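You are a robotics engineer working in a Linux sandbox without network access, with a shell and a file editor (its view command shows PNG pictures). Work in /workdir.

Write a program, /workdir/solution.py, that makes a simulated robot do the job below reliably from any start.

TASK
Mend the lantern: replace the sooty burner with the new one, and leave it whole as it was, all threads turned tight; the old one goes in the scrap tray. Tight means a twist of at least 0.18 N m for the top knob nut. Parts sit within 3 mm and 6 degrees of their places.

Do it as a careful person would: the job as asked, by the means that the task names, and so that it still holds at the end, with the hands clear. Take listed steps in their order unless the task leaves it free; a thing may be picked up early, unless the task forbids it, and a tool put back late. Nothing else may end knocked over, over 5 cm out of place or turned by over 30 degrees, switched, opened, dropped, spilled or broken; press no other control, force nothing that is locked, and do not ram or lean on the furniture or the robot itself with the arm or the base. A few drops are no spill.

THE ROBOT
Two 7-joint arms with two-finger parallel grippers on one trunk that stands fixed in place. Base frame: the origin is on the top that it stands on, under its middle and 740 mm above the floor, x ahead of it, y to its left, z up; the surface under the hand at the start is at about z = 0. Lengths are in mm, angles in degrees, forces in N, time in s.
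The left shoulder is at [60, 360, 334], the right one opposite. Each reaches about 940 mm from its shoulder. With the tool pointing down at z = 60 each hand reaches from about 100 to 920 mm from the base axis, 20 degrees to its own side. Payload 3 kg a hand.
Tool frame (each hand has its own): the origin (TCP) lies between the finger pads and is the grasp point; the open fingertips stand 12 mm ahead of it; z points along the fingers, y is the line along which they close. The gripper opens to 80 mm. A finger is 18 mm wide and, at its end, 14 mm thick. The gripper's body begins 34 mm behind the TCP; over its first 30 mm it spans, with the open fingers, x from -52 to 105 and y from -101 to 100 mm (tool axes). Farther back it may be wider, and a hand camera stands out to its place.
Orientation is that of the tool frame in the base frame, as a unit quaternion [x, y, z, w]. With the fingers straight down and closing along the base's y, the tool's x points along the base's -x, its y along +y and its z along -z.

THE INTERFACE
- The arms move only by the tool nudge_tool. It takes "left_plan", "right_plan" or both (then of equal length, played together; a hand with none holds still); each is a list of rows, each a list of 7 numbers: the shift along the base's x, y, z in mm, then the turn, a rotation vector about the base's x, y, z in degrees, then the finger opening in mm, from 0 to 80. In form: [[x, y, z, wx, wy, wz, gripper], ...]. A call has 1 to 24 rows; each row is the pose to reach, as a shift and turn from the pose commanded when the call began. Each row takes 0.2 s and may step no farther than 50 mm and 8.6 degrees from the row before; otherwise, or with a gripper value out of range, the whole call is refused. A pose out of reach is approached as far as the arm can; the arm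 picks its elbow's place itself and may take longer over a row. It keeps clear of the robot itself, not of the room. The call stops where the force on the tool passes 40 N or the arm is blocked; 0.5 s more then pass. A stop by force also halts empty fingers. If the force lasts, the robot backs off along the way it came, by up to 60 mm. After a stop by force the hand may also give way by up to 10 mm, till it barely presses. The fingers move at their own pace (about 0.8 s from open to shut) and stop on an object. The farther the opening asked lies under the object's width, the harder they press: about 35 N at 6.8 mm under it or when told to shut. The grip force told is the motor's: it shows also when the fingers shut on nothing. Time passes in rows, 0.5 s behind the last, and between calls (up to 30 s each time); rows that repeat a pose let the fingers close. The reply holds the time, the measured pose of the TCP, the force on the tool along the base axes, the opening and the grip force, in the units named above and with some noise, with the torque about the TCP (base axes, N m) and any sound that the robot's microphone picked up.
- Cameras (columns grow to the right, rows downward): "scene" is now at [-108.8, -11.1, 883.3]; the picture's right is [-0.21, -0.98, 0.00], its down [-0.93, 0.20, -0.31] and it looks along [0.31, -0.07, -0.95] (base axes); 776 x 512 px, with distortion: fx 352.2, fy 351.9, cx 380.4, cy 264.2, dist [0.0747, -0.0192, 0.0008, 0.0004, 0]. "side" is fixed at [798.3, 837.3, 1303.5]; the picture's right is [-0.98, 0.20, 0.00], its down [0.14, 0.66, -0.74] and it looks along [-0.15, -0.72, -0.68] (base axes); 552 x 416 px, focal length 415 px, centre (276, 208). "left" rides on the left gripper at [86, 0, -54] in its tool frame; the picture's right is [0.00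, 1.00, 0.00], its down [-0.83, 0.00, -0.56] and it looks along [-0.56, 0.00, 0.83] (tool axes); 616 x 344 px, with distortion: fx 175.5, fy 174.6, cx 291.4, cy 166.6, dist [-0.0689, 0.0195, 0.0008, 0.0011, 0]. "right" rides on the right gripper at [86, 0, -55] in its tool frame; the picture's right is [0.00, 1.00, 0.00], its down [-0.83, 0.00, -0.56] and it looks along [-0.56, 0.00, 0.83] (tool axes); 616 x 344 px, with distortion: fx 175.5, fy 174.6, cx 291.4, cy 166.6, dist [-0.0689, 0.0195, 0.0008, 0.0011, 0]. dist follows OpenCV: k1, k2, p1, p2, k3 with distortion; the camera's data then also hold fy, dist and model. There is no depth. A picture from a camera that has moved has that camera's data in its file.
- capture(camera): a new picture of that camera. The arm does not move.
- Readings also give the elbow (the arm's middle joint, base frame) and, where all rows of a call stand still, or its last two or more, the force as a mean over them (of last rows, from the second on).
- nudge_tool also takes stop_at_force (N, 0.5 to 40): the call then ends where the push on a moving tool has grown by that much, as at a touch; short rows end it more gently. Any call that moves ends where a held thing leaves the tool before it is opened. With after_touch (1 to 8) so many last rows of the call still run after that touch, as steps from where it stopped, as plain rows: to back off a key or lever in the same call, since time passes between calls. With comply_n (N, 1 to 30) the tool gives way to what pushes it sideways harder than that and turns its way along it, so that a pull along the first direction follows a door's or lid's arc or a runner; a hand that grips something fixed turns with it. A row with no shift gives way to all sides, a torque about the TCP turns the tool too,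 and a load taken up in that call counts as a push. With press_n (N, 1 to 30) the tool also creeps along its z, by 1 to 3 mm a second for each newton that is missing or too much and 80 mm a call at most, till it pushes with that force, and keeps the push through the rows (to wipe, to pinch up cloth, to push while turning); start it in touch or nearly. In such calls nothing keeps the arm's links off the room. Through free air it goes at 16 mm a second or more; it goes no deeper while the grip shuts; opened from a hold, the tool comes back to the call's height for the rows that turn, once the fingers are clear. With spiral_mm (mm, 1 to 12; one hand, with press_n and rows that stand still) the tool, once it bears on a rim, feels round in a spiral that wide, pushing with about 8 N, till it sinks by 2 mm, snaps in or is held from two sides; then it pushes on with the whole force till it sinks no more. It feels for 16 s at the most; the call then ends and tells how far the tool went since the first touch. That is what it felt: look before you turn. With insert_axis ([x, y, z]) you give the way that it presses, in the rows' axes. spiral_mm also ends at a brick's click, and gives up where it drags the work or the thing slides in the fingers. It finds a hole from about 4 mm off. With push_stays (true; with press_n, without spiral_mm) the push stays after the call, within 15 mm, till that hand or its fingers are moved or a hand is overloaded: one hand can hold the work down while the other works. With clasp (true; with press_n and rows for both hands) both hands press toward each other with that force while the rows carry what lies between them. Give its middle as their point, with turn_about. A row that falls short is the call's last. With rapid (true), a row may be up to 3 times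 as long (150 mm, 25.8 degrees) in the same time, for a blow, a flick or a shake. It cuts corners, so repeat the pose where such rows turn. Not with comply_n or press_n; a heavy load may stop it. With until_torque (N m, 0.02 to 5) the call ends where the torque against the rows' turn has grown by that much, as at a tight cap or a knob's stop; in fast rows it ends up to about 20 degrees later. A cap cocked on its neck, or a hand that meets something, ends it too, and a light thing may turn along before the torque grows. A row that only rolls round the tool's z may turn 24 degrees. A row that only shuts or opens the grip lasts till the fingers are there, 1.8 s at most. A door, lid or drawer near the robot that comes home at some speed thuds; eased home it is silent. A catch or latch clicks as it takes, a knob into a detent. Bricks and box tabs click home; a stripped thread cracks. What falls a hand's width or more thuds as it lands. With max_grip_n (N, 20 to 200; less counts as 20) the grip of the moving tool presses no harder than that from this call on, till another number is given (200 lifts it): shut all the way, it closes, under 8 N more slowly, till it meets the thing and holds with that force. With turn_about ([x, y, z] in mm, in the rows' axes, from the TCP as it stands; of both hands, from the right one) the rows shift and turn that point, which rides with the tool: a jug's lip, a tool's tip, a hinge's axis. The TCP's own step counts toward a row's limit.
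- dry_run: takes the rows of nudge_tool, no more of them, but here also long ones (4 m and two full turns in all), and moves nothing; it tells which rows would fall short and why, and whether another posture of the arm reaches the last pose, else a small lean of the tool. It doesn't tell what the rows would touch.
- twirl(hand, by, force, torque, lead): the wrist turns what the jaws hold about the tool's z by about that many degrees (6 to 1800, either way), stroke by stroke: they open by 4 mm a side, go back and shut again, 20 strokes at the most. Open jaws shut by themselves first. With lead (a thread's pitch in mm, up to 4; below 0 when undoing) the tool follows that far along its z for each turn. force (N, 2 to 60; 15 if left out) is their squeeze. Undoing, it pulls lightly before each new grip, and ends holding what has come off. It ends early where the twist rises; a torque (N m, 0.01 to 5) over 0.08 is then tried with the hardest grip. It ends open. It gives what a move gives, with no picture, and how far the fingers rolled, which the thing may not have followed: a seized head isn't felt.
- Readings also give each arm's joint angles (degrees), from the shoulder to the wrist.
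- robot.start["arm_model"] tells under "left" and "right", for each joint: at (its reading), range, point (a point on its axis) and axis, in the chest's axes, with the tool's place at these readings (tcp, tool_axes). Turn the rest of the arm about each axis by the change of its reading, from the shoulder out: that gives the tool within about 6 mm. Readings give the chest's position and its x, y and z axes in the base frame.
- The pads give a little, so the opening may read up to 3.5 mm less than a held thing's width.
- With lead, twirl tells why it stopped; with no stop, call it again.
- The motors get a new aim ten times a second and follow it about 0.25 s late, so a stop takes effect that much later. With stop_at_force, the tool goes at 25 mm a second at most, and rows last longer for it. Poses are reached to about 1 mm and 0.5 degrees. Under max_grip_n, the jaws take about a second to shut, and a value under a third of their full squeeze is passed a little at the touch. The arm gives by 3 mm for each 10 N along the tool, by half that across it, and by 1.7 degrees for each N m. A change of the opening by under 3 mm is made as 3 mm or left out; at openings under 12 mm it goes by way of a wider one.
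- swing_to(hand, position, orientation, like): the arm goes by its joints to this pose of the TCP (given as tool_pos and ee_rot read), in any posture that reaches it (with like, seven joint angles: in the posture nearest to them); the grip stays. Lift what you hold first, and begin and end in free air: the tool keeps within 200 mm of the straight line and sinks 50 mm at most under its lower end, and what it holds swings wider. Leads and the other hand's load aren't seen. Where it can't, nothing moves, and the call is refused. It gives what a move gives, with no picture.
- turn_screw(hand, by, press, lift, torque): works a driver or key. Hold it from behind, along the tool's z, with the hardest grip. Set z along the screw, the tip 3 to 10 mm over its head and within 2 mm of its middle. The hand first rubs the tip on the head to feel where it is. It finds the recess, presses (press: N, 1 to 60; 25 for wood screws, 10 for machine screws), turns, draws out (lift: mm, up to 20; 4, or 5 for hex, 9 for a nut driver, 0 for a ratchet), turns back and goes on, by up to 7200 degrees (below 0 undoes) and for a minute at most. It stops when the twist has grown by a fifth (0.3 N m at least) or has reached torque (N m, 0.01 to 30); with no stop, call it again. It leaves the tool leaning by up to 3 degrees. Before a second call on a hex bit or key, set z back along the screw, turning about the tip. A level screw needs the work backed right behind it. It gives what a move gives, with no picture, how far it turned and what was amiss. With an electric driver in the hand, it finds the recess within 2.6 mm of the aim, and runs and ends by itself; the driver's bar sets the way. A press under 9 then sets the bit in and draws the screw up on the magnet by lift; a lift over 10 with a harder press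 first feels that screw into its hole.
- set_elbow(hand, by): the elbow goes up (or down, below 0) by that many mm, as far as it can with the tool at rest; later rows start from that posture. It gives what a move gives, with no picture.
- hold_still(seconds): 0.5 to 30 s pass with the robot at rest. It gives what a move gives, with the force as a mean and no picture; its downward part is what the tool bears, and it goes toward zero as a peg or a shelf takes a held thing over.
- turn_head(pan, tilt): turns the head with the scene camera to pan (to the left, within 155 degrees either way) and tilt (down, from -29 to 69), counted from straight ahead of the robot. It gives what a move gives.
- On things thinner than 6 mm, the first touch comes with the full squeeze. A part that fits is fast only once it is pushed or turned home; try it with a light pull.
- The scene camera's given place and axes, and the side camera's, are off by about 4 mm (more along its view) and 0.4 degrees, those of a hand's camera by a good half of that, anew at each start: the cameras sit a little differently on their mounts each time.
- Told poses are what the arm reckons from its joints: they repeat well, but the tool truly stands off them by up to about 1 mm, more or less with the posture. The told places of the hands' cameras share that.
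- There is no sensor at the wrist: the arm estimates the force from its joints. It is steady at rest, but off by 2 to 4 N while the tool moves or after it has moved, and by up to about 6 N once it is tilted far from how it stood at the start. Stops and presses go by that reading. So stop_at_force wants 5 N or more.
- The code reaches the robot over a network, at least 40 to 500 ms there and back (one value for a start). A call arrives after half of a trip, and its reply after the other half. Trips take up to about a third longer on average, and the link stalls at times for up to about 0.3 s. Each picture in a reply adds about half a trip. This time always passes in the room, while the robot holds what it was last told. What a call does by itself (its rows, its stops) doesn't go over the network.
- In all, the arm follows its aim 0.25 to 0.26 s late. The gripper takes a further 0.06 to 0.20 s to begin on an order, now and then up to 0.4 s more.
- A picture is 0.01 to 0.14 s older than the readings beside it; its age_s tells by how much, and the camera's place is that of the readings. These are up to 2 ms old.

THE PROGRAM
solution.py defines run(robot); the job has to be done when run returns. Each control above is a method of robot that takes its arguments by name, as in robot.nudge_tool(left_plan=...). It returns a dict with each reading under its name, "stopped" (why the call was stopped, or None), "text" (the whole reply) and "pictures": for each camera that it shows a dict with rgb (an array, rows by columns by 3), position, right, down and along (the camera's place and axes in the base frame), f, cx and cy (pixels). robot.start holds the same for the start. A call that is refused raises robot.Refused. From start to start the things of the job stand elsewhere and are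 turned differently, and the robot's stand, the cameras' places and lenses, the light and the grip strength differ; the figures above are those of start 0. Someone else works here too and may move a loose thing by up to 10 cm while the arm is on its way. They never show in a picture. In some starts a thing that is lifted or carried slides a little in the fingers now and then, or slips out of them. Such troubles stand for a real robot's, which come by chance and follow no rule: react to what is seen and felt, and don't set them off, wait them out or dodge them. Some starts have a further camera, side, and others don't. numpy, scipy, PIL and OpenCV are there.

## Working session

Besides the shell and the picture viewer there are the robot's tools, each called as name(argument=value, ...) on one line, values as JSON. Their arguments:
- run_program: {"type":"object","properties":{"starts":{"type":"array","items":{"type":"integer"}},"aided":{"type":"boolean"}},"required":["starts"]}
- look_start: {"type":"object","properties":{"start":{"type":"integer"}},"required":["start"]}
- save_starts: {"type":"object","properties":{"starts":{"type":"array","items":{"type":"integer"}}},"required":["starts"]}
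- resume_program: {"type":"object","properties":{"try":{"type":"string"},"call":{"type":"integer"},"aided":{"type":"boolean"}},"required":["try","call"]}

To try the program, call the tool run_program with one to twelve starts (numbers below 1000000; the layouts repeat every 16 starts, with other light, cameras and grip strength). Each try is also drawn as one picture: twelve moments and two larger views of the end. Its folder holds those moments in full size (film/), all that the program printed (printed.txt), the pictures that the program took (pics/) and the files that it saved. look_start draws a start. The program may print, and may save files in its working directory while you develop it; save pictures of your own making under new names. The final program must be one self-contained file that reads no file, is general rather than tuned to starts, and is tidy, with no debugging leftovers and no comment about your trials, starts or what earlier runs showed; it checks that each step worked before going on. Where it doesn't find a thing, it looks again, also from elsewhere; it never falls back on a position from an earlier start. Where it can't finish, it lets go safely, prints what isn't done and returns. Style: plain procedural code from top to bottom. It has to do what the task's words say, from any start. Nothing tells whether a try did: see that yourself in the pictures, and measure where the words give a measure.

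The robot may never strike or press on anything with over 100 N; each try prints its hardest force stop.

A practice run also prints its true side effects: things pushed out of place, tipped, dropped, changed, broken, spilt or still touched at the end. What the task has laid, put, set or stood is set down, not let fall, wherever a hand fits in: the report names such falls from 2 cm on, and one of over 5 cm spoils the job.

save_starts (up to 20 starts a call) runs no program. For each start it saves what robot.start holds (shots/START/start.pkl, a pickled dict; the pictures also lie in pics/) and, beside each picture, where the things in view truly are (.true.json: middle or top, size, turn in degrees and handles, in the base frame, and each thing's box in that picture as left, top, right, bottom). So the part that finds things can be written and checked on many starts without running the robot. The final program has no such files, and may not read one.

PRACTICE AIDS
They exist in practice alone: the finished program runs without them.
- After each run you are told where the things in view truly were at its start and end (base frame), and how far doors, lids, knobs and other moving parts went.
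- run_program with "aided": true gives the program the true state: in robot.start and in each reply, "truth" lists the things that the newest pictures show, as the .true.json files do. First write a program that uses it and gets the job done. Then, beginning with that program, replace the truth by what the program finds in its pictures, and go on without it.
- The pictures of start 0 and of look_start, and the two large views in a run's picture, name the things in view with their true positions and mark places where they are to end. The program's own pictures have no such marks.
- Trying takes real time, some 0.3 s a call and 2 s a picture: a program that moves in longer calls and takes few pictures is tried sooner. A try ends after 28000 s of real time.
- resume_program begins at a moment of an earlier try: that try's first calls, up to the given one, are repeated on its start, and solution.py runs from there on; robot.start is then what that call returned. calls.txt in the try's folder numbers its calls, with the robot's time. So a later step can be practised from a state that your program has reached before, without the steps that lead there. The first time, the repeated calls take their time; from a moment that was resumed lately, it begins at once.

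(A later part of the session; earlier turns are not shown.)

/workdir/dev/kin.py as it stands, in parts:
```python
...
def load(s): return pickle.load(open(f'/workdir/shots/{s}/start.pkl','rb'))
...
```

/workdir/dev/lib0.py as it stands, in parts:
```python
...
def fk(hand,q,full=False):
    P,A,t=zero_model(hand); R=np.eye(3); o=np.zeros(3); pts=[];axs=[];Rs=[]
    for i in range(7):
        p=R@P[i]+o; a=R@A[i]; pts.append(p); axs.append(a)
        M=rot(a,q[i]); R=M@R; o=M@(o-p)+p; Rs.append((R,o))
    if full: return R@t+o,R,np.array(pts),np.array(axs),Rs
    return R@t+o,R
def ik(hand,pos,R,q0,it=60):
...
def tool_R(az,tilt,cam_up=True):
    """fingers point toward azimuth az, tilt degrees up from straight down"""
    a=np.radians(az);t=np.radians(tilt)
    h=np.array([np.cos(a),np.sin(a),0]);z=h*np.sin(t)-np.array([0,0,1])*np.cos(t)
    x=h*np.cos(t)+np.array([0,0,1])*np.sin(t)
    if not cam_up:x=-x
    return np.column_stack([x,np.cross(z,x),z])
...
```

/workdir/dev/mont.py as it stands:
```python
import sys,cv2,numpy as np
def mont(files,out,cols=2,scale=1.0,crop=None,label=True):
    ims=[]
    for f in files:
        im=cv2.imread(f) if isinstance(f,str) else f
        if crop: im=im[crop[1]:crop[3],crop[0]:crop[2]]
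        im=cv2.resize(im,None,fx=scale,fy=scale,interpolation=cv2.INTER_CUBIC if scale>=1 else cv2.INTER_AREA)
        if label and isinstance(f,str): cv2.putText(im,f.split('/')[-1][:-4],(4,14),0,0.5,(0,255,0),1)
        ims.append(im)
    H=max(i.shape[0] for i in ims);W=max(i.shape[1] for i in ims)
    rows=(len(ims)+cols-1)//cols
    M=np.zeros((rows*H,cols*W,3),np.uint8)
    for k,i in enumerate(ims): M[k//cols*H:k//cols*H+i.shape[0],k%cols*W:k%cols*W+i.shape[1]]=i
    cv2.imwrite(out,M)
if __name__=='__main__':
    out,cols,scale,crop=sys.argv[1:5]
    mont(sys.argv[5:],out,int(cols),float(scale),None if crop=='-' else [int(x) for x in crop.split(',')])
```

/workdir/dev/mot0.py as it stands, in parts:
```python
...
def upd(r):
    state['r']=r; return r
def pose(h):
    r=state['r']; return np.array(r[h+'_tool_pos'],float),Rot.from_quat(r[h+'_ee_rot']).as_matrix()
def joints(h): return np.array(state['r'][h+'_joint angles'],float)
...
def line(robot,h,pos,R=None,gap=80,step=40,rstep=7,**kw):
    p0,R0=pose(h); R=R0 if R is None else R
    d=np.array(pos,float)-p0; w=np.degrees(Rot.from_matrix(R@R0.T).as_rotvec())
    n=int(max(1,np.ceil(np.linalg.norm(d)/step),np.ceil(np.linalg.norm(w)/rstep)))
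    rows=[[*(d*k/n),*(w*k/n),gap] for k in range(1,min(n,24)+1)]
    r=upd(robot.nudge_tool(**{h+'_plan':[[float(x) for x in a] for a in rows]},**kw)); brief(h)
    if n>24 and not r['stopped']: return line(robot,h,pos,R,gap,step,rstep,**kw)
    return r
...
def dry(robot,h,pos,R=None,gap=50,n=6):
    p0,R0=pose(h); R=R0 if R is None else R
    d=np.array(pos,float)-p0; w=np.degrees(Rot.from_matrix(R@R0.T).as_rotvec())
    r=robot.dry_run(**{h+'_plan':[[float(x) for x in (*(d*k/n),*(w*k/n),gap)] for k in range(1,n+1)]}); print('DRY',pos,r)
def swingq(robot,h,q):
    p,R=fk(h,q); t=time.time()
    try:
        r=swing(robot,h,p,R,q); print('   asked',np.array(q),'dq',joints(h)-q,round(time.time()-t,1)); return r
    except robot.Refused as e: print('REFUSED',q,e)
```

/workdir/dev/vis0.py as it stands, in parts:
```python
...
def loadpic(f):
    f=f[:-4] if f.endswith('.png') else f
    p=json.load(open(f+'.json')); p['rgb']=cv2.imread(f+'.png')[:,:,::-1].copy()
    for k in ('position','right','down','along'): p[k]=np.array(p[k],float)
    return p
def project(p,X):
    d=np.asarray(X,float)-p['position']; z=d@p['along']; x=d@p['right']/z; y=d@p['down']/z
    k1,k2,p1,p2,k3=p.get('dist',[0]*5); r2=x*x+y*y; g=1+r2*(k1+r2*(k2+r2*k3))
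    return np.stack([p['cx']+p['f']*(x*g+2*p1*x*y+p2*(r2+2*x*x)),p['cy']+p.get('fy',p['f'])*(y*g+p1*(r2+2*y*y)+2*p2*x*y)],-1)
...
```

run_program(starts=[1], aided=true)

```text
start 1: the program crashed; ended at 3 s after 5 calls; force stops 0; side effects: none; picture: runs/006_start1/film.png
truly, at the start (base frame, mm): hire lantern tank middle [164.0, -171.0, 99.0], turned -125.0 degrees; burner middle [195.0, -345.0, 21.0], turned -171.0 degrees; lantern shade middle [165.0, -170.0, 175.0], turned -125.0 degrees; top knob nut middle [165.0, -170.0, 200.0], turned -125.0 degrees; sooty burner middle [165.0, -170.0, 87.0], turned -125.0 degrees; scrap tray top [229.0, 334.0, 4.0], turned -98.0 degrees; lantern leaflet middle [440.0, 58.0, 133.0], turned -82.0 degrees; teal t-shirt middle [621.0, -416.0, 37.0], its own corners (two of the hem, then the upper outer ends) [[542.0, -420.0, 6.0], [614.0, -412.0, 6.0], [670.0, -514.0, 6.0], [566.0, -339.0, 6.0]], the middle of its top edge [705.0, -438.0, 10.0], 21% lying open; washing basket middle [618.0, -425.0, 40.0], turned -90.0 degrees; spare part stand middle [230.0, -383.0, 11.0], turned -115.0 degrees
truly, at the end (base frame, mm): hire lantern tank middle [164.0, -171.0, 99.0], turned -125.0 degrees; burner middle [195.0, -345.0, 21.0], turned -171.0 degrees; lantern shade middle [165.0, -170.0, 175.0], turned -125.0 degrees; top knob nut middle [165.0, -170.0, 200.0], turned -125.0 degrees; sooty burner middle [165.0, -170.0, 87.0], turned -125.0 degrees; scrap tray top [229.0, 334.0, 4.0], turned -98.0 degrees; teal t-shirt middle [621.0, -416.0, 37.0], its own corners (two of the hem, then the upper outer ends) [[542.0, -420.0, 6.0], [614.0, -412.0, 6.0], [670.0, -514.0, 6.0], [566.0,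 -339.0, 6.0]], the middle of its top edge [705.0, -438.0, 10.0], 21% lying open; washing basket middle [618.0, -425.0, 40.0], turned -90.0 degrees; spare part stand middle [230.0, -383.0, 11.0], turned -115.0 degrees; lantern leaflet middle [440.0, 58.0, 133.0], turned -82.0 degrees
row 1, 2, 3, 4, 5, 6 (row 1: the arm would meet the other arm; short by 12.0 mm and 16.0 degrees; another posture of the arm reaches the last pose)', 'truth': [{'name': 'hire lantern tank', 'centre': [164.0, -171.0, 99.0], 'size': [112.0, 110.0, 198.0], 'yaw': -125.0, 'tilt': 0, 'foot_top_z': [0.0, 198.0]}, {'name': 'burner', 'centre': [195.0, -345.0, 21.0], 'size': [34.0, 34.0, 24.0], 'yaw': -171.0, 'tilt': 0, 'foot_top_z': [9.0, 33.0]}, {'name': 'lantern shade', 'centre': [165.0, -170.0, 175.0], 'size': [124.0, 124.0, 30.0], 'yaw': -125.0, 'tilt': 0, 'foot_top_z': [160.0, 190.0]}, {'name': 'top knob nut', 'centre': [165.0, -170.0, 200.0], 'size': [29.0, 29.0, 21.0], 'yaw': -125.0, 'tilt': 0, 'foot_top_z': [190.0, 211.0]}, {'name': 'sooty burner', 'centre': [165.0, -170.0, 87.0], 'size': [34.0, 34.0, 24.0], 'yaw': -125.0, 'tilt': 0, 'foot_top_z': [75.0, 99.0]}, {'name': 'scrap tray', 'top': [229.0, 334.0, 4.0], 'size': [128.0, 98.0], 'yaw': -98.0}, {'name': 'teal t-shirt', 'centre': [621.0, -416.0, 37.0], 'corners': [[550.0, -316.0, 9.0], [520.0, -365.0, 9.0], [668.0, -533.0, 13.0], [720.0, -460.0, 7.0]], 'top_z': 116.0, 'own_corners': [[542.0, -420.0, 6.0], [614.0, -412.0, 6.0], [670.0, -514.0, 6.0], [566.0, -339.0, 6.0]], 'lies_open': 0.21, 'neck': [705.0, -438.0, 10.0]}, {'name': 'washing basket', 'centre': [618.0, -425.0, 40.0], 'size': [300.0, 216.0, 80.0], 'yaw': -90.0, 'tilt': 0, 'foot_top_z': [0.0, 80.0]}, {'name': 'spare part stand', 'centre': [230.0, -383.0, 11.0], 'size': [100.0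, 100.0, 21.0], 'yaw': -115.0, 'tilt': 0, 'foot_top_z': [0.0, 21.0]}, {'name': 'lantern leaflet', 'centre': [440.0, 58.0, 133.0], 'size': [420.0, 193.0, 265.0], 'yaw': -82.0, 'tilt': 0, 'foot_top_z': [0.0, 265.0]}], 'pictures': {}}
REFUSED [-50, -20, 0, 120, 0, 70, -20] it found no way there; nothing moved
Traceback (most recent call last):
  File "solution.py", line 95, in run
    said(swingq(robot,'right',[-50,-20,0,120,0,70,-20]))
    ~~~~^^^^^^^^^^^^^^^^^^^^^^^^^^^^^^^^^^^^^^^^^^^^^^^^
  File "solution.py", line 77, in said
    def said(r): print('   >>',[l for l in r['text'].split('\n') if not l.startswith(('left_','right_','chest','head','time_s'))])
                                           ~^^^^^^^^
TypeError: 'NoneType' object is not subscriptable
```

```bash
cd /workdir; cat $(ls -d runs/*/ | tail -1)printed.txt | grep -v -E "^       (burner|lantern shade|sooty)" | cut -c1-700 | head -40
```

```text
DRY [ 164.6 -170.2  330. ] {'stopped': None, 'text': 'left hand would fall short: row 6 (row 6: the arm would meet the other arm; short by 6.0 mm and 0.0 degrees; no clear posture reaches the last pose from here; it does with the tool turned by [-15.0, 0.0, 0.0] degrees about the base axes)', 'left hand would fall short': 'row 6 (row 6: the arm would meet the other arm; short by 6.0 mm and 0.0 degrees; no clear posture reaches the last pose from here; it does with the tool turned by [-15.0, 0.0, 0.0] degrees about the base axes)', 'truth': [{'name': 'hire lantern tank', 'centre': [164.0, -171.0, 99.0], 'size': [112.0, 110.0, 198.0], 'yaw': -125.0, 'tilt': 0, 'foot_top_z': [0.0, 198.0]}, {'na
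   t 2.5 left [169.2, -168.3, 330.9] F [1.6, -0.3, 1.0] T [0.03, 0.3, -0.07] gap 80.0 0.0 q [49.2, -1.4, 29.0, 120.2, 0.5, 61.1, 77.8] stop None
   >> ['left hand out of reach, approached as far as the arm can: row 9 (row 9: the arm would meet the other arm; short by 6.0 mm and 0.0 degrees)', "left joints allow a turn about the tool's z of: [0.0, -20.0]"]
DRY [ 164.6 -170.2  260. ] {'stopped': None, 'text': 'left hand would fall short: row 1, 2, 3, 4, 5, 6 (row 1: the arm would meet the other arm; short by 12.0 mm and 16.0 degrees; another posture of the arm reaches the last pose)', 'left hand would fall short': 'row 1, 2, 3, 4, 5, 6 (row 1: the arm would meet the other arm; short by 12.0 mm and 16.0 degrees; another posture of the arm reaches the last pose)', 'truth': [{'name': 'hire lantern tank', 'centre': [164.0, -171.0, 99.0], 'size': [112.0, 110.0, 198.0], 'yaw': -125.0, 'tilt': 0, 'foot_top_z': [0.0, 198.0]}, {'name': 'burner', 'centre': [195.0, -345.0, 21.0], 'size': [34.0, 34.0, 24.0], 'yaw': -171.0, 'tilt': 0, 'foot_top_z': [9.0, 33
REFUSED [-50, -20, 0, 120, 0, 70, -20] it found no way there; nothing moved
Traceback (most recent call last):
  File "solution.py", line 95, in run
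    said(swingq(robot,'right',[-50,-20,0,120,0,70,-20]))
    ~~~~^^^^^^^^^^^^^^^^^^^^^^^^^^^^^^^^^^^^^^^^^^^^^^^^
  File "solution.py", line 77, in said
    def said(r): print('   >>',[l for l in r['text'].split('\n') if not l.startswith(('left_','right_','chest','head','time_s'))])
                                           ~^^^^^^^^
TypeError: 'NoneType' object is not subscriptable
```

```bash
cd /workdir; python3 - <<'EOF'
import sys; sys.path.insert(0,'dev')
from mont import *; from vis0 import *; from lib0 import *
P='runs/004_start9/pics/'
def toolview(p,pos,R,ax,rng,s=4):
    # ax: the two tool axes shown (horizontal, vertical)
    U,V=np.meshgrid(np.arange(rng[0],rng[1],1/s),np.arange(rng[3],rng[2],-1/s))
    X=np.array(pos)+U[...,None]*R[:,ax[0]]+V[...,None]*R[:,ax[1]]
    m=project(p,X).astype(np.float32); im=cv2.remap(p['rgb'][:,:,::-1].copy(),m[...,0],m[...,1],cv2.INTER_CUBIC)
    for u in range(rng[0],rng[1],20):
        cv2.putText(im,str(u),(int((u-rng[0])*s),12),0,0.4,(0,255,0),1)
        for v in range(rng[2],rng[3],20):
            cv2.circle(im,(int((u-rng[0])*s),int((rng[3]-v)*s)),2,(0,255,0) if u and v else (0,0,255),-1)
            if u==rng[0]: cv2.putText(im,str(v),(0,int((rng[3]-v)*s)),0,0.4,(0,255,0),1)
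    return im
R=np.column_stack([[-1,0,0],[0,0,-1],[0,-1,0]]).astype(float)
if np.linalg.det(R)<0: R[:,1]*=-1
a=toolview(loadpic(P+'004_scene'),(150,-130,560),R,(2,0),(-200,40,-100,140),3)
b=toolview(loadpic(P+'009_scene'),(150,-130,620),tool_R(-90,90),(2,1),(-200,40,-120,120),3)
mont([a,b],'pics/a.png',2)
print(R)
EOF
head -12 runs/004_start9/printed.txt | cut -c1-200; python3 dev/mont.py pics/b.png 1 1.5 - runs/006_start1/pics/*5_scene.png || ls runs/006_start1/pics
```

```text
[[-1.  0.  0.]
 [ 0.  0. -1.]
 [ 0. -1.  0.]]
   t 1.8 left [259.8, -19.6, 379.9] F [-1.1, 2.0, -0.1] T [-0.31, -0.11, 0.07] gap 79.9 0.1 q [41.3, -24.1, 18.7, 135.1, 8.0, 67.8, 55.5] stop None
   t 5.9 left [150.0, -129.5, 560.4] F [-0.7, 0.2, -4.0] T [-0.26, 0.04, 0.13] gap 79.9 0.2 q [30.2, -49.1, 39.9, 143.9, 133.3, 38.5, -17.6] stop None
   t 9.3 left [149.8, -130.2, 620.2] F [-1.5, 1.6, -3.1] T [-0.3, 0.03, 0.17] gap 79.9 0.1 q [33.7, -46.7, 35.3, 137.2, 123.8, 33.7, -100.4] stop None
   t 14.4 left [149.7, -130.3, 619.8] F [-0.8, -0.1, -4.5] T [-0.48, 0.07, 0.2] gap 79.9 0.0 q [60.5, -36.6, 18.1, 133.5, 127.5, 18.2, 62.0] stop None
   t 17.5 left [199.7, -19.5, 330.2] F [-0.9, -0.5, -0.1] T [0.1, 0.03, 0.09] gap 79.9 0.0 q [44.4, -16.3, 1.6, 145.2, 58.6, 81.5, 49.6] stop None
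   t 19.1 left [149.9, 49.9, 199.5] F [0.9, -1.0, 0.1] T [-0.09, 0.18, -0.08] gap 79.9 0.0 q [41.8, 1.8, -3.4, 157.6, 66.8, 88.1, 19.0] stop None
   t 21.6 left [230.8, -60.2, 260.7] F [-2.3, 0.0, -2.2] T [-0.21, -0.08, 0.22] gap 79.9 0.0 q [49.8, -17.3, 12.6, 157.1, 111.1, 37.6, 45.9] stop None
   t 23.3 left [209.3, -40.0, 74.5] F [-2.9, 0.5, -2.2] T [-0.09, -0.2, 0.38] gap 40.0 0.0 q [53.8, 14.8, 18.7, 145.1, 121.9, 11.4, 30.5] stop None
   t 27.3 left [210.0, -40.3, 15.3] F [-1.3, -0.6, 1.9] T [0.2, -0.14, 0.08] gap 40.0 0.1 q [58.4, 25.5, 11.4, 139.7, 134.7, 15.3, 14.8] stop stopped in row 17 (left hand): the force on the tool chang
TILT 30 [210.0, -40.3, 15.3] [-1.3, -0.6, 1.9] [0.2, -0.14, 0.08]
   t 28.4 left [210.0, -39.4, 74.4] F [-1.8, -0.4, -1.0] T [-0.05, -0.04, 0.11] gap 40.0 0.0 q [52.9, 14.8, 19.4, 145.1, 121.6, 11.2, 31.2] stop None
   t 29.7 left [210.3, -41.4, 76.2] F [-3.6, -1.4, -0.9] T [0.03, -0.19, 0.27] gap 40.0 0.0 q [50.7, 13.1, 14.6, 149.9, 132.8, 29.6, 14.2] stop None
000_left.json
000_left.png
000_right.json
000_right.png
000_scene.json
000_scene.png
000_side.json
000_side.png
004_scene.json
004_scene.png[ WARN:0@0.008] global loadsave.cpp:275 findDecoder imread_('runs/006_start1/pics/*5_scene.png'): can't open/read file: check file path/integrity
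Traceback (most recent call last):
  File "/workdir/dev/mont.py", line 17, in <module>
    mont(sys.argv[5:],out,int(cols),float(scale),None if crop=='-' else [int(x) for x in crop.split(',')])
    ~~~~^^^^^^^^^^^^^^^^^^^^^^^^^^^^^^^^^^^^^^^^^^^^^^^^^^^^^^^^^^^^^^^^^^^^^^^^^^^^^^^^^^^^^^^^^^^^^^^^^^
  File "/workdir/dev/mont.py", line 7, in mont
    im=cv2.resize(im,None,fx=scale,fy=scale,interpolation=cv2.INTER_CUBIC if scale>=1 else cv2.INTER_AREA)
cv2.error: OpenCV(4.12.0) /io/opencv/modules/imgproc/src/resize.cpp:4208: error: (-215:Assertion failed) !ssize.empty() in function 'resize'
```

View /workdir/pics/a.png

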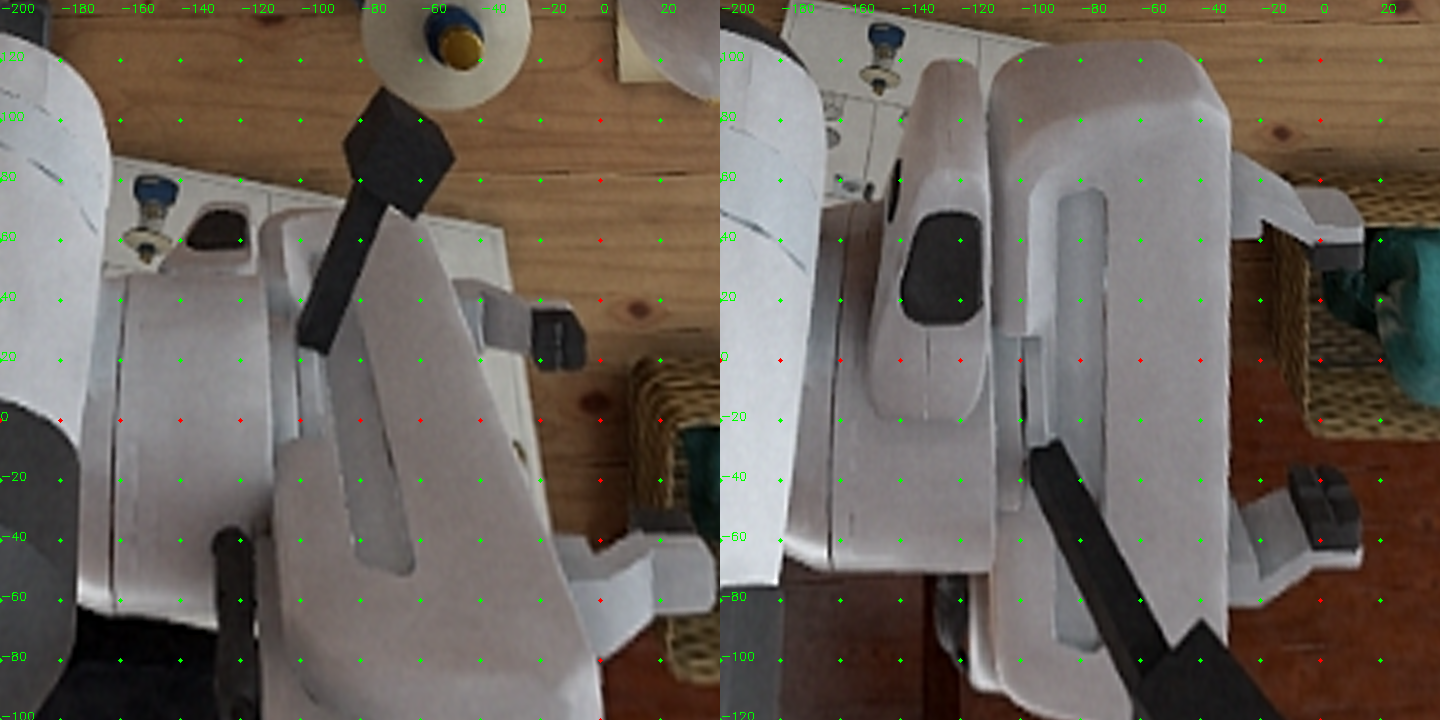

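```bash
cd /workdir; cat > dev/body0.py <<'EOF'
from lib0 import *
# capsules in the zero configuration of the right arm, relative to the shoulder: link, a, b, radius
CAPS=[(0,(0,0,-290),(0,0,-200),62),(0,(-90,0,-285),(0,0,-285),62),
 (1,(0,0,-190),(0,-20,-90),60),(1,(0,-20,-90),(0,-70,0),58),(1,(0,-75,0),(0,0,0),58),
 (2,(0,75,0),(0,0,0),58),(2,(0,70,0),(0,20,90),58),(2,(0,20,90),(0,0,190),58),
 (3,(0,0,190),(10,10,250),57),(3,(10,10,250),(82,55,316),54),(3,(82,60,316),(82,0,316),52),
 (4,(82,-60,316),(82,0,316),52),(4,(82,-55,316),(10,-10,385),54),(4,(10,-10,385),(0,0,440),57),
 (5,(0,0,440),(0,10,490),57),(5,(0,45,510),(0,80,570),38),(5,(0,80,570),(0,92,660),34),(5,(0,82,700),(0,20,700),50),
 (6,(0,-5,700),(0,20,700),48),(6,(0,0,700),(-88,0,690),42),(6,(-88,0,665),(-88,0,735),46),
 (7,(-88,0,750),(-88,0,780),45),(7,(-88,-75,783),(-88,75,783),20),
 (7,(-88,-75,830),(-88,75,830),30),(7,(-88,-80,853),(-88,80,853),22),(7,(1,0,841),(1,0,841),22),(7,(-66,0,811),(1,0,841),8)]
def capsules(hand,q):
    s=1 if hand=='left' else -1
    Rs=[(np.eye(3),np.zeros(3))]+fk(hand,q,True)[4]; out=[]
    for l,a,b,r in CAPS:
        f=lambda p:Rs[l][0]@(np.array(p)*[1,-s,1]+[60,360*s,334])+Rs[l][1]
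        out.append((f(a),f(b),r,l))
    return out
EOF
python3 - <<'EOF'
import sys; sys.path.insert(0,'dev')
from mont import *; from vis0 import *; from body0 import *
import pickle
def draw(p,qs):
    im=p['rgb'][:,:,::-1].copy(); S=1.0
    for h,q in qs.items():
        m=np.zeros(im.shape[:2],np.uint8)
        for a,b,r,l in capsules(h,q):
            for t in np.linspace(0,1,8):
                c=a+(b-a)*t; d=c-p['position']; n=np.linalg.norm(d); d/=n
                if d@p['along']<0.35: continue
                e1=np.cross(d,[0,0,1.]);e1/=np.linalg.norm(e1);e2=np.cross(d,e1);an=np.linspace(0,6.283,24)[:,None]
                cv2.fillPoly(m,[project(p,c+r/np.sqrt(1-(r/n)**2)*(np.cos(an)*e1+np.sin(an)*e2)).round().astype(np.int32)],255)
        cv2.drawContours(im,cv2.findContours(m,cv2.RETR_LIST,cv2.CHAIN_APPROX_NONE)[0],-1,(0,255,0),1)
    return im
ims=[]
for s in (1,7,10):
    d=pickle.load(open(f'shots/{s}/start.pkl','rb'))
    ims.append(draw(d['pictures']['scene'],{h:d[h+'_joint angles'] for h in('left','right')}))
ims.append(draw(loadpic('runs/003_start1/pics/026_scene'),{'left':[39.3, 31.8, 14.8, 151.6, 132.0, 86.0, -6.9],'right':[-23.7, -24.4, 0.3, 140.1, 0.2, 64.2, -23.5]}))
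mont(ims,'pics/a.png',2)
EOF
```

```text
(no output)
```

View /workdir/pics/a.png

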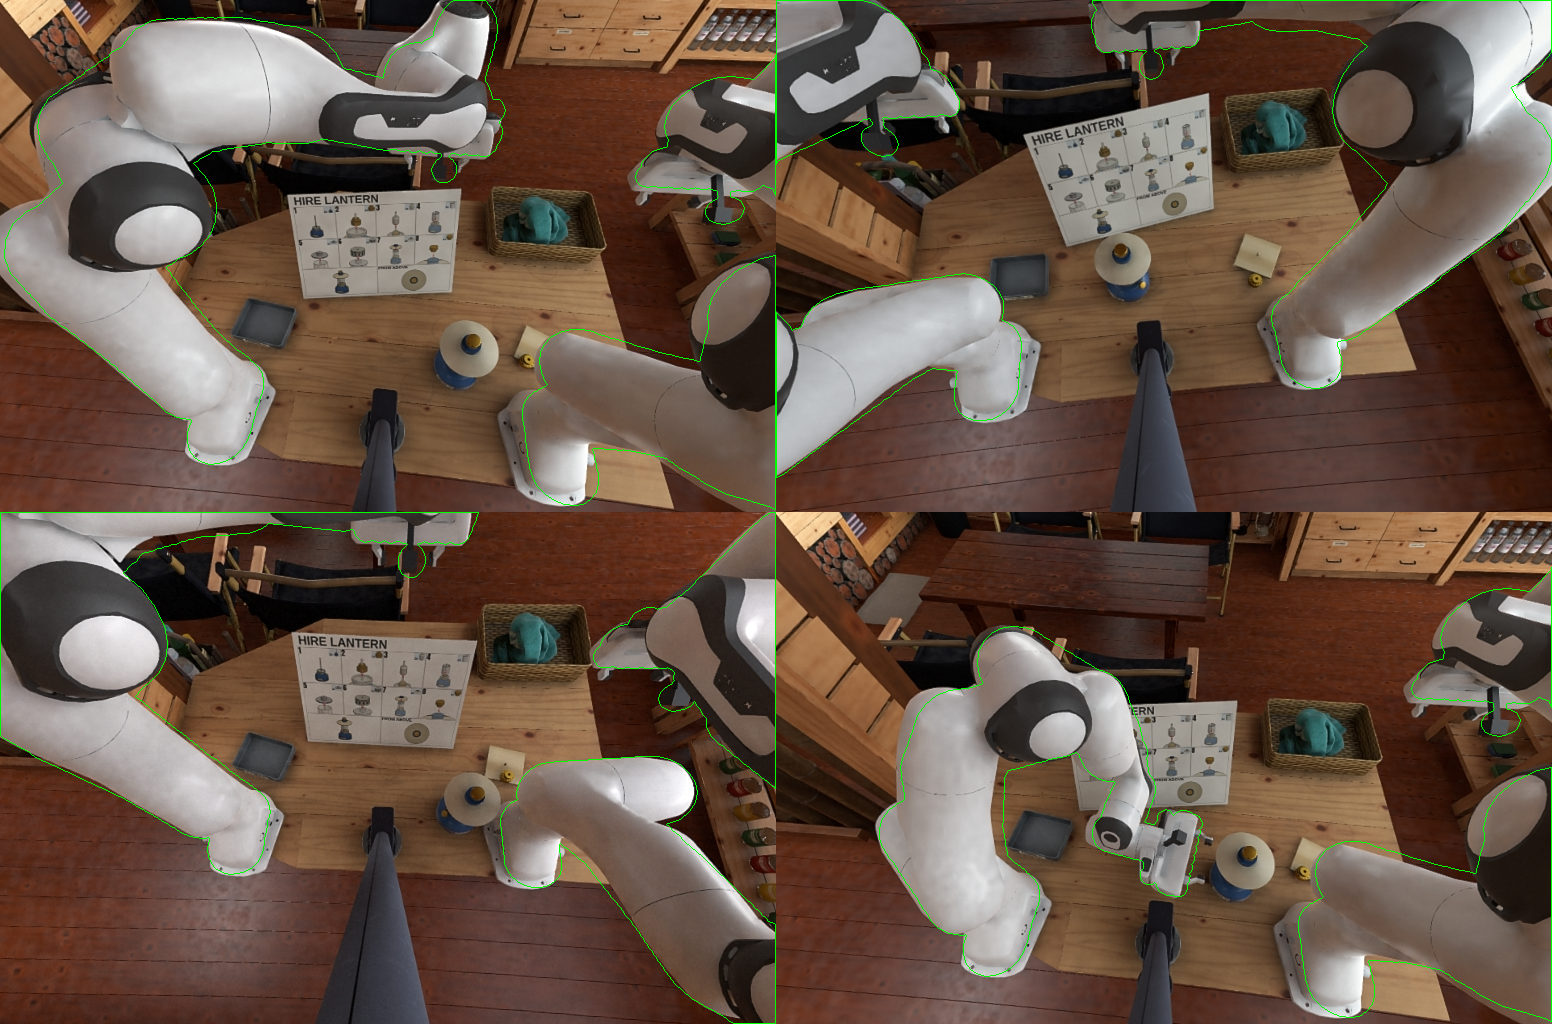

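```bash
cd /workdir; cat > dev/drawarm.py <<'EOF'
import cv2,numpy as np
from vis0 import *
def drawcaps(p,caps,im=None):
    im=p['rgb'][:,:,::-1].copy() if im is None else im
    cols=[(255,255,0),(0,0,255),(0,255,0),(255,0,0),(0,255,255),(255,0,255),(0,128,255),(255,255,255)]
    for L in range(8):
        m=np.zeros(im.shape[:2],np.uint8)
        for a,b,r,l in caps:
            if l!=L: continue
            for t in np.linspace(0,1,8):
                c=a+(b-a)*t; d=c-p['position']; n=np.linalg.norm(d); d/=n
                if d@p['along']<0.35 or n<r*1.2: continue
                e1=np.cross(d,[0,0,1.]);e1/=np.linalg.norm(e1);e2=np.cross(d,e1);an=np.linspace(0,6.283,24)[:,None]
                cv2.fillPoly(m,[project(p,c+r/np.sqrt(1-(r/n)**2)*(np.cos(an)*e1+np.sin(an)*e2)).round().astype(np.int32)],255)
        cv2.drawContours(im,cv2.findContours(m,cv2.RETR_LIST,cv2.CHAIN_APPROX_NONE)[0],-1,cols[L],1)
    return im
EOF
python3 - <<'EOF'
import sys; sys.path.insert(0,'dev')
from mont import *; from vis0 import *; from body0 import *; from drawarm import *
import body0,pickle
ims=[]
for flip in (0,1):
    if flip: body0.CAPS=[(l,(a[0],-a[1],a[2]),(b[0],-b[1],b[2]),r) for l,a,b,r in CAPS]
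    ims.append(drawcaps(loadpic('runs/003_start1/pics/026_scene'),capsules('left',[39.3, 31.8, 14.8, 151.6, 132.0, 86.0, -6.9])+capsules('right',[-23.7, -24.4, 0.3, 140.1, 0.2, 64.2, -23.5])))
    d=pickle.load(open(f'shots/11/start.pkl','rb'))
    ims.append(drawcaps(d['pictures']['scene'],capsules('left',d['left_joint angles'])+capsules('right',d['right_joint angles'])))
mont(ims,'pics/a.png',2)
EOF
```

```text
(no output)
```

View /workdir/pics/a.png

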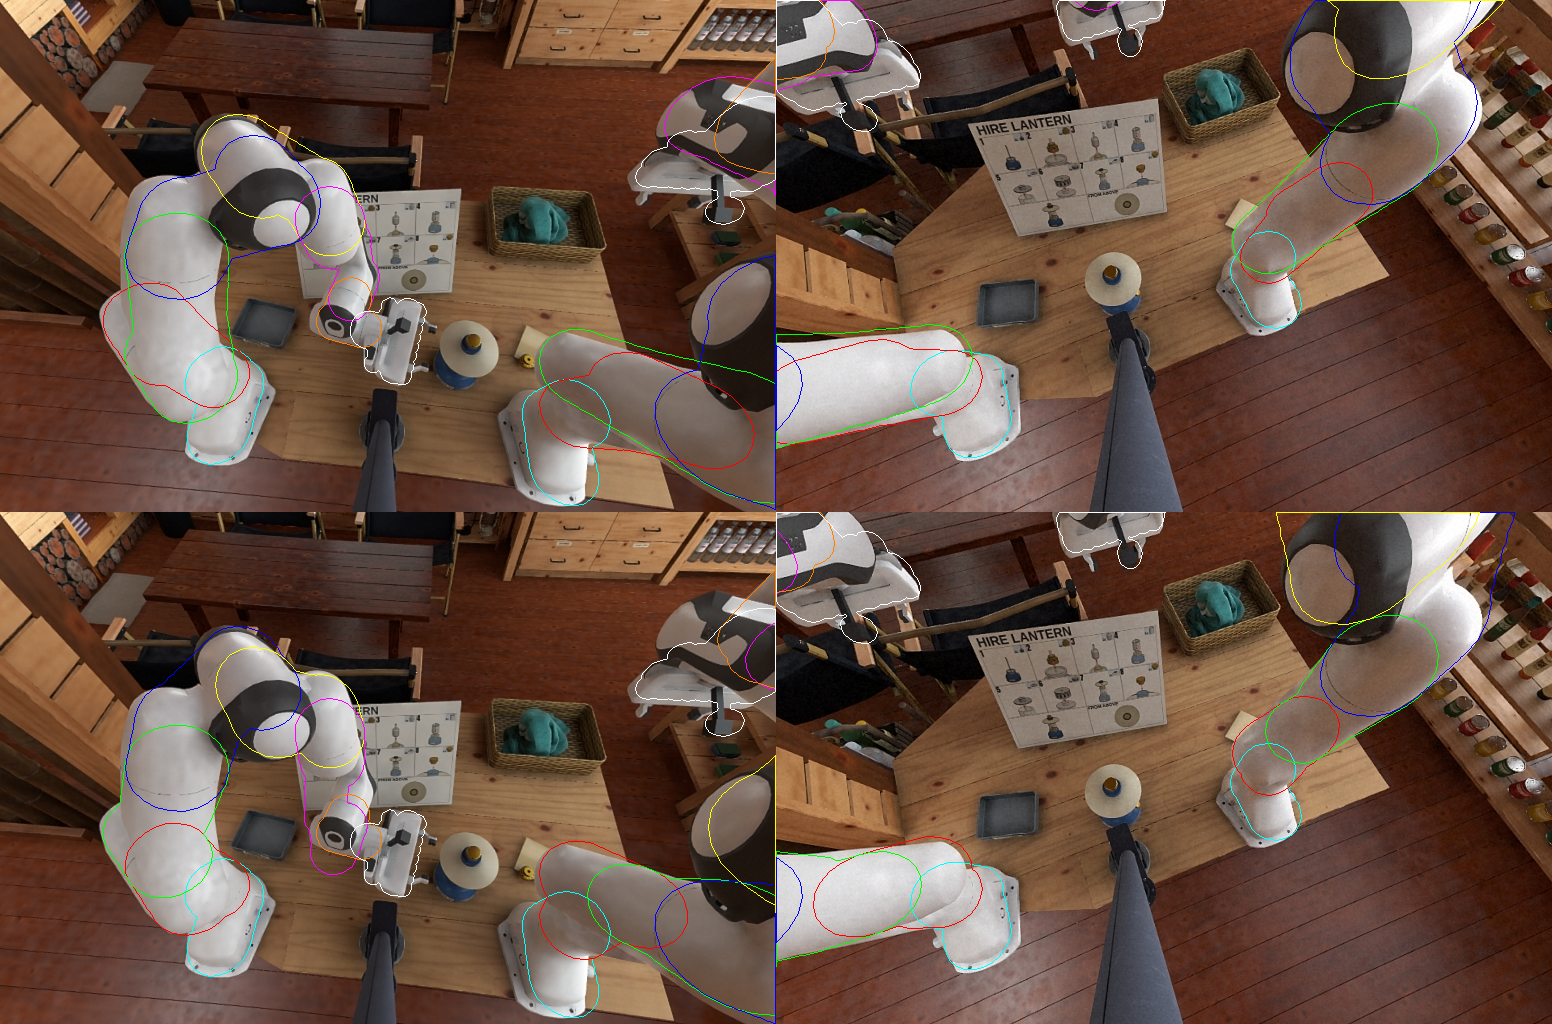

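```bash
cd /workdir/dev; cat > e4.py <<'EOF'
import re,pickle
def drypath(robot,h,poses,gap=50):
    p0,R0=pose(h); rows=[]
    for pos,R in poses:
        rows.append([float(x) for x in (*(np.array(pos)-p0),*np.degrees(Rot.from_matrix(R@R0.T).as_rotvec()),gap)])
    try: return robot.dry_run(**{h+'_plan':rows})['text']
    except robot.Refused as e: return 'REFUSED '+str(e)
def run(robot):
    upd(robot.start); out=[]
    rng=np.random.default_rng(0)
    swingq(robot,'right',[-50,-20,0,120,0,70,-20])
    swingq(robot,'right',[-80,-20,0,120,0,70,-20])
    line(robot,'left',(300,-100,380),tool_R(180,0))
    for q1 in (-80,-20):
        swingq(robot,'right',[q1,-20,0,120,0,70,-20])
        for k in range(150):
            mast=q1==-20 and k>60
            c=np.array([0,0,0.]) if mast else np.array([60,-360,0.])
            a=np.radians(rng.uniform(-80,10) if mast else rng.uniform(0,100)); z=rng.uniform(20,480)
            u=np.array([np.cos(a),np.sin(a),0]); tilt=rng.choice([0,0,30,60,75]); az=rng.uniform(90,330) if tilt==0 else rng.uniform(200,290)
            R=tool_R(az,tilt); A=c+u*280+[0,0,z]; B=c+[0,0,z]
            t=drypath(robot,'left',[(A,R),(B,R)])
            out.append((joints('left'),joints('right'),A,B,R,t))
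            if k<6: print(A,az,tilt,t)
    pickle.dump(out,open('dry.pkl','wb'))
EOF
cat lib0.py mot0.py e4.py > ../solution.py
```

```text
(no output)
```

run_program(starts=[1])

```text
start 1: the program ran to its end; ended at 49 s after 305 calls; force stops 0; side effects: none; picture: runs/007_start1/film.png
truly, at the start (base frame, mm): hire lantern tank middle [164.0, -171.0, 99.0], turned -125.0 degrees; burner middle [195.0, -345.0, 21.0], turned -171.0 degrees; lantern shade middle [165.0, -170.0, 175.0], turned -125.0 degrees; top knob nut middle [165.0, -170.0, 200.0], turned -125.0 degrees; sooty burner middle [165.0, -170.0, 87.0], turned -125.0 degrees; scrap tray top [229.0, 334.0, 4.0], turned -98.0 degrees; lantern leaflet middle [440.0, 58.0, 133.0], turned -82.0 degrees; teal t-shirt middle [621.0, -416.0, 37.0], its own corners (two of the hem, then the upper outer ends) [[542.0, -420.0, 6.0], [614.0, -412.0, 6.0], [670.0, -514.0, 6.0], [566.0, -339.0, 6.0]], the middle of its top edge [705.0, -438.0, 10.0], 21% lying open; washing basket middle [618.0, -425.0, 40.0], turned -90.0 degrees; spare part stand middle [230.0, -383.0, 11.0], turned -115.0 degrees
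truly, at the end (base frame, mm): hire lantern tank middle [164.0, -171.0, 99.0], turned -125.0 degrees; burner middle [195.0, -345.0, 21.0], turned -171.0 degrees; lantern shade middle [165.0, -170.0, 175.0], turned -125.0 degrees; top knob nut middle [165.0, -170.0, 200.0], turned -125.0 degrees; sooty burner middle [165.0, -170.0, 87.0], turned -125.0 degrees; scrap tray top [229.0, 334.0, 4.0], turned -98.0 degrees; lantern leaflet middle [440.0, 58.0, 133.0], turned -82.0 degrees
e from here)
[102.2 -83.2 439.9] 235.59258618412318 0 left hand would fall short: row 2 (row 2: the arm would meet the other arm; short by 232.0 mm and 0.0 degrees; no clear posture reaches the last pose from here)
[142.1 -92.3 270.1] 273.4268198709379 30 left hand would fall short: row 2 (row 2: the arm would meet the robot's body; short by 264.0 mm and 0.0 degrees; no clear posture reaches the last pose from here)
[ 340.  -358.7  414.4] 203.0227017774918 75 left hand would fall short: row 2 (row 2: the arm would meet the other arm; short by 156.0 mm and 0.0 degrees; no clear posture reaches the last pose from here)
[142.  -92.3 100.8] 219.950692859782 0 left hand would fall short: row 2 (row 2: the arm would meet the robot's body; short by 181.0 mm and 0.0 degrees; no clear posture reaches the last pose from here)
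[ 302.6 -220.1  214.4] 202.54877040309168 75 left hand would fall short: row 2 (row 2: the arm would meet the other arm; short by 123.0 mm and 0.0 degrees; no clear posture reaches the last pose from here)
   t 29.7 right [515.7, -525.2, 484.6] F [1.2, 2.0, -0.8] T [-0.51, -0.05, -0.12] gap 80.0 0.0 q [-20.6, -19.9, 0.6, 119.9, 0.1, 70.1, -20.3] stop None
   asked [-20 -20   0 120   0  70 -20] dq [-0.6  0.1  0.6 -0.1  0.1  0.1 -0.3] 1.7
[126.7 -88.1 302.5] 262.1378254309184 0 left hand would fall short: row 1, 2 (row 1: the arm would meet the robot's body; short by 22.0 mm and 9.0 degrees; no clear posture reaches the last pose from here)
[ 245.7 -150.4  479.8] 276.24759658674736 0 left hand would fall short: row 1, 2 (row 1: the arm would meet the robot's body; short by 13.0 mm and 10.0 degrees; no clear posture reaches the last pose from here)
[ 93.8 -82.  139.4] 217.93735181963 60 left hand would fall short: row 2 (row 2: the arm would meet the robot's body; short by 150.0 mm and 0.0 degrees; no clear posture reaches the last pose from here)
[ 264.  -168.2  255.6] 136.70624345573628 0 left hand would fall short: row 2 (row 2: the arm would meet the other arm; short by 232.0 mm and 0.0 degrees; no clear posture reaches the last pose from here)
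[118.2 -86.1 419.5] 211.9354072215096 0 left hand would fall short: row 2 (row 2: the arm would meet the other arm; short by 169.0 mm and 0.0 degrees; no clear posture reaches the last pose from here)
[ 202.4 -118.9  352.3] 125.39338907168553 0 left hand would fall short: row 2 (row 2: the arm would meet the other arm; short by 235.0 mm and 0.0 degrees; no clear posture reaches the last pose from here)
```

```bash
cd /workdir; D=$(ls -d runs/*/ | tail -1); ls $D; cut -c1-330 $D/printed.txt | head -30
```

```text
calls.txt
dry.pkl
film
film.png
pics
printed.txt
solution.py
   t 2.2 right [371.9, -730.2, 485.3] F [-0.3, 0.9, -0.7] T [-0.05, -0.16, -0.28] gap 80.0 0.1 q [-47.9, -20.1, -1.7, 120.0, -0.5, 70.0, -19.4] stop None
   asked [-50 -20   0 120   0  70 -20] dq [ 2.1 -0.1 -1.7  0.  -0.5  0.   0.6] 1.8
   t 4.6 right [145.5, -836.8, 484.8] F [-0.3, 3.3, 0.8] T [-0.56, 0.08, -0.34] gap 80.0 0.1 q [-77.4, -20.0, -2.1, 120.0, -1.0, 70.1, -19.0] stop None
   asked [-80 -20   0 120   0  70 -20] dq [ 2.6  0.  -2.1  0.  -1.   0.1  1. ] 1.7
   t 6.3 left [299.6, -100.1, 380.4] F [2.5, 0.5, 1.1] T [0.04, 0.32, 0.06] gap 80.0 0.0 q [41.5, -7.4, 20.2, 119.4, 2.5, 67.5, 60.4] stop None
   t 7.9 right [144.2, -837.0, 484.7] F [-0.2, 1.8, 1.3] T [-0.32, 0.12, -0.35] gap 80.0 0.1 q [-77.4, -20.0, -2.2, 120.0, -1.0, 70.0, -19.1] stop None
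   asked [-80 -20   0 120   0  70 -20] dq [ 2.6  0.  -2.2  0.  -1.   0.   0.9] 1.8
[ 184.1 -109.   144.1] 93.96663252684698 0 left hand would fall short: row 2 (row 2: the arm would meet the other arm; short by 158.0 mm and 0.0 degrees; no clear posture reaches the last pose from here)
[102.2 -83.2 439.9] 235.59258618412318 0 left hand would fall short: row 2 (row 2: the arm would meet the other arm; short by 232.0 mm and 0.0 degrees; no clear posture reaches the last pose from here)
[142.1 -92.3 270.1] 273.4268198709379 30 left hand would fall short: row 2 (row 2: the arm would meet the robot's body; short by 264.0 mm and 0.0 degrees; no clear posture reaches the last pose from here)
[ 340.  -358.7  414.4] 203.0227017774918 75 left hand would fall short: row 2 (row 2: the arm would meet the other arm; short by 156.0 mm and 0.0 degrees; no clear posture reaches the last pose from here)
[142.  -92.3 100.8] 219.950692859782 0 left hand would fall short: row 2 (row 2: the arm would meet the robot's body; short by 181.0 mm and 0.0 degrees; no clear posture reaches the last pose from here)
[ 302.6 -220.1  214.4] 202.54877040309168 75 left hand would fall short: row 2 (row 2: the arm would meet the other arm; short by 123.0 mm and 0.0 degrees; no clear posture reaches the last pose from here)
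   t 29.7 right [515.7, -525.2, 484.6] F [1.2, 2.0, -0.8] T [-0.51, -0.05, -0.12] gap 80.0 0.0 q [-20.6, -19.9, 0.6, 119.9, 0.1, 70.1, -20.3] stop None
   asked [-20 -20   0 120   0  70 -20] dq [-0.6  0.1  0.6 -0.1  0.1  0.1 -0.3] 1.7
[126.7 -88.1 302.5] 262.1378254309184 0 left hand would fall short: row 1, 2 (row 1: the arm would meet the robot's body; short by 22.0 mm and 9.0 degrees; no clear posture reaches the last pose from here)
[ 245.7 -150.4  479.8] 276.24759658674736 0 left hand would fall short: row 1, 2 (row 1: the arm would meet the robot's body; short by 13.0 mm and 10.0 degrees; no clear posture reaches the last pose from here)
[ 93.8 -82.  139.4] 217.93735181963 60 left hand would fall short: row 2 (row 2: the arm would meet the robot's body; short by 150.0 mm and 0.0 degrees; no clear posture reaches the last pose from here)
[ 264.  -168.2  255.6] 136.70624345573628 0 left hand would fall short: row 2 (row 2: the arm would meet the other arm; short by 232.0 mm and 0.0 degrees; no clear posture reaches the last pose from here)
[118.2 -86.1 419.5] 211.9354072215096 0 left hand would fall short: row 2 (row 2: the arm would meet the other arm; short by 169.0 mm and 0.0 degrees; no clear posture reaches the last pose from here)
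[ 202.4 -118.9  352.3] 125.39338907168553 0 left hand would fall short: row 2 (row 2: the arm would meet the other arm; short by 235.0 mm and 0.0 degrees; no clear posture reaches the last pose from here)
```

```bash
cd /workdir/dev; cat > an1.py <<'EOF'
from body0 import *
import pickle,re
def segd(a,b,c,d):
    t=np.linspace(0,1,15)[:,None]; P=a+(b-a)*t; u=d-c; n=u@u+1e-9
    s=np.clip((P-c)@u/n,0,1)[:,None]; return np.linalg.norm(P-c-s*u,axis=1).min()
D=pickle.load(open('/workdir/runs/007_start1/dry.pkl','rb'))
rows=[]
for ql,qr,A,B,R,t in D:
    m=re.search(r'short: row 2 \(row 2: (.*?); short by ([\d.]+) mm and ([\d.]+)',t)
    if not m: continue
    P=B+(A-B)/280*float(m[2]); p0,R0=fk('left',ql); q=ql.copy()
    w=Rot.from_matrix(R@R0.T).as_rotvec()
    for s in np.linspace(0,1,12)[1:]:
        q=ik('left',p0+(A-p0)*s,Rot.from_rotvec(w*s).as_matrix()@R0,q) if q is not None else None
    for s in np.linspace(0,1,6)[1:]:
        q=ik('left',A+(P-A)*s,R,q) if q is not None else None
    if q is None: continue
    L=capsules('left',q)
    if 'other arm' in m[1]: O=capsules('right',qr)
    elif 'body' in m[1]: O=[(np.array([0,0,0.]),np.array([0,0,900.]),0,9)]
    else: print(m[1]); continue
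    best=min((segd(a,b,c,d)-r-r2,i,j) for i,(a,b,r,l) in enumerate(L) if l>=3 for j,(c,d,r2,l2) in enumerate(O))
    rows.append((m[1][-9:],best[2],best[1],round(best[0]),round(P[2]),round(np.degrees(np.arccos(-R[2,2])))))
rows.sort()
import itertools
for k,g in itertools.groupby(rows,lambda r:r[:3]):
    g=list(g); print(k,CAPS[k[2]][0],[(r[3],r[4],r[5]) for r in g][:22])
EOF
python3 an1.py
```

```text
joint 7 at its end (1 is at the shoulder)
("ot's body", 0, 10) 3 [(63, 92, 30), (99, 26, 0), (119, 58, 60), (136, 104, 75), (147, 157, 75), (152, 106, 75), (161, 56, 75), (167, 54, 60), (175, 72, 75), (181, 74, 60), (185, 124, 75)]
("ot's body", 0, 13) 4 [(116, 109, 60)]
("ot's body", 0, 14) 5 [(73, 127, 30), (90, 139, 30)]
("ot's body", 0, 15) 5 [(17, 71, 0), (25, 27, 0), (46, 39, 0), (86, 89, 0), (102, 111, 0), (104, 113, 0)]
("ot's body", 0, 16) 5 [(-14, 60, 0)]
("ot's body", 0, 17) 5 [(-19, 154, 30), (-15, 145, 30), (-10, 248, 0), (-5, 354, 0)]
("ot's body", 0, 18) 6 [(-45, 379, 0)]
("ot's body", 0, 19) 6 [(-34, 420, 0), (8, 105, 0)]
("ot's body", 0, 22) 7 [(28, 58, 60), (47, 31, 75), (115, 60, 75)]
("ot's body", 0, 23) 7 [(-21, 431, 0), (-18, 335, 60), (-2, 153, 0), (12, 103, 0), (15, 76, 30), (110, 139, 60)]
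("ot's body", 0, 24) 7 [(-18, 348, 75), (12, 117, 60), (19, 273, 60), (20, 124, 60), (21, 70, 30), (28, 281, 75), (37, 194, 60), (98, 27, 75), (123, 76, 75)]
("ot's body", 0, 25) 7 [(15, 296, 60), (36, 20, 0), (45, 136, 60)]
("ot's body", 0, 26) 7 [(-2, 335, 0)]
('other arm', 2, 23) 7 [(11, 124, 0), (17, 124, 0)]
('other arm', 2, 24) 7 [(33, 188, 60)]
('other arm', 5, 17) 5 [(-5, 122, 30), (-2, 150, 30), (6, 59, 30), (6, 175, 0), (12, 55, 0), (28, 164, 30)]
('other arm', 5, 20) 6 [(13, 55, 0), (14, 28, 0), (14, 120, 0)]
('other arm', 5, 21) 7 [(24, 224, 0)]
('other arm', 5, 22) 7 [(25, 195, 0)]
('other arm', 5, 23) 7 [(9, 256, 0), (14, 218, 0), (23, 239, 0), (35, 211, 75)]
('other arm', 5, 24) 7 [(11, 250, 60), (11, 278, 60), (15, 291, 30), (21, 297, 30), (24, 283, 75), (24, 303, 75), (25, 312, 75), (26, 307, 0), (26, 356, 60), (27, 310, 75), (28, 301, 75), (29, 328, 0), (30, 355, 60), (32, 343, 75), (34, 375, 60), (36, 352, 0), (46, 328, 60), (52, 322, 60), (53, 391, 60), (55, 352, 60), (57, 319, 75), (59, 343, 60)]
('other arm', 5, 25) 7 [(0, 202, 0), (3, 173, 30), (3, 193, 60), (5, 214, 60), (6, 204, 30), (7, 166, 30), (9, 207, 30), (9, 239, 0), (10, 199, 75), (12, 203, 30), (14, 190, 60), (15, 145, 30), (15, 187, 0), (15, 214, 75), (16, 196, 30), (19, 216, 30), (19, 216, 75), (20, 239, 75), (23, 307, 0), (26, 285, 0), (28, 253, 60), (33, 280, 60)]
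('other arm', 6, 20) 6 [(16, 144, 0)]
('other arm', 6, 23) 7 [(9, 293, 0), (12, 301, 0), (13, 280, 0)]
('other arm', 6, 25) 7 [(-3, 276, 60), (3, 259, 30), (10, 244, 60), (15, 267, 60), (25, 283, 75), (31, 307, 60), (40, 196, 75)]
('other arm', 7, 23) 7 [(7, 398, 0), (17, 403, 0)]
('other arm', 7, 24) 7 [(7, 471, 75), (43, 439, 60)]
('other arm', 7, 25) 7 [(-1, 463, 0), (4, 388, 60), (8, 454, 0), (23, 321, 30), (30, 339, 60)]
('other arm', 8, 21) 7 [(8, 432, 0)]
('other arm', 8, 25) 7 [(-6, 461, 30), (1, 472, 0), (2, 440, 30), (6, 445, 30), (12, 412, 30), (35, 451, 75), (39, 453, 75), (41, 416, 75)]
('other arm', 9, 17) 5 [(18, 354, 0)]
('other arm', 9, 25) 7 [(24, 474, 60), (49, 432, 60), (53, 439, 75)]
('other arm', 10, 17) 5 [(-6, 451, 0), (-1, 391, 0), (21, 467, 0)]
('other arm', 10, 20) 6 [(8, 419, 0), (13, 413, 0)]
```

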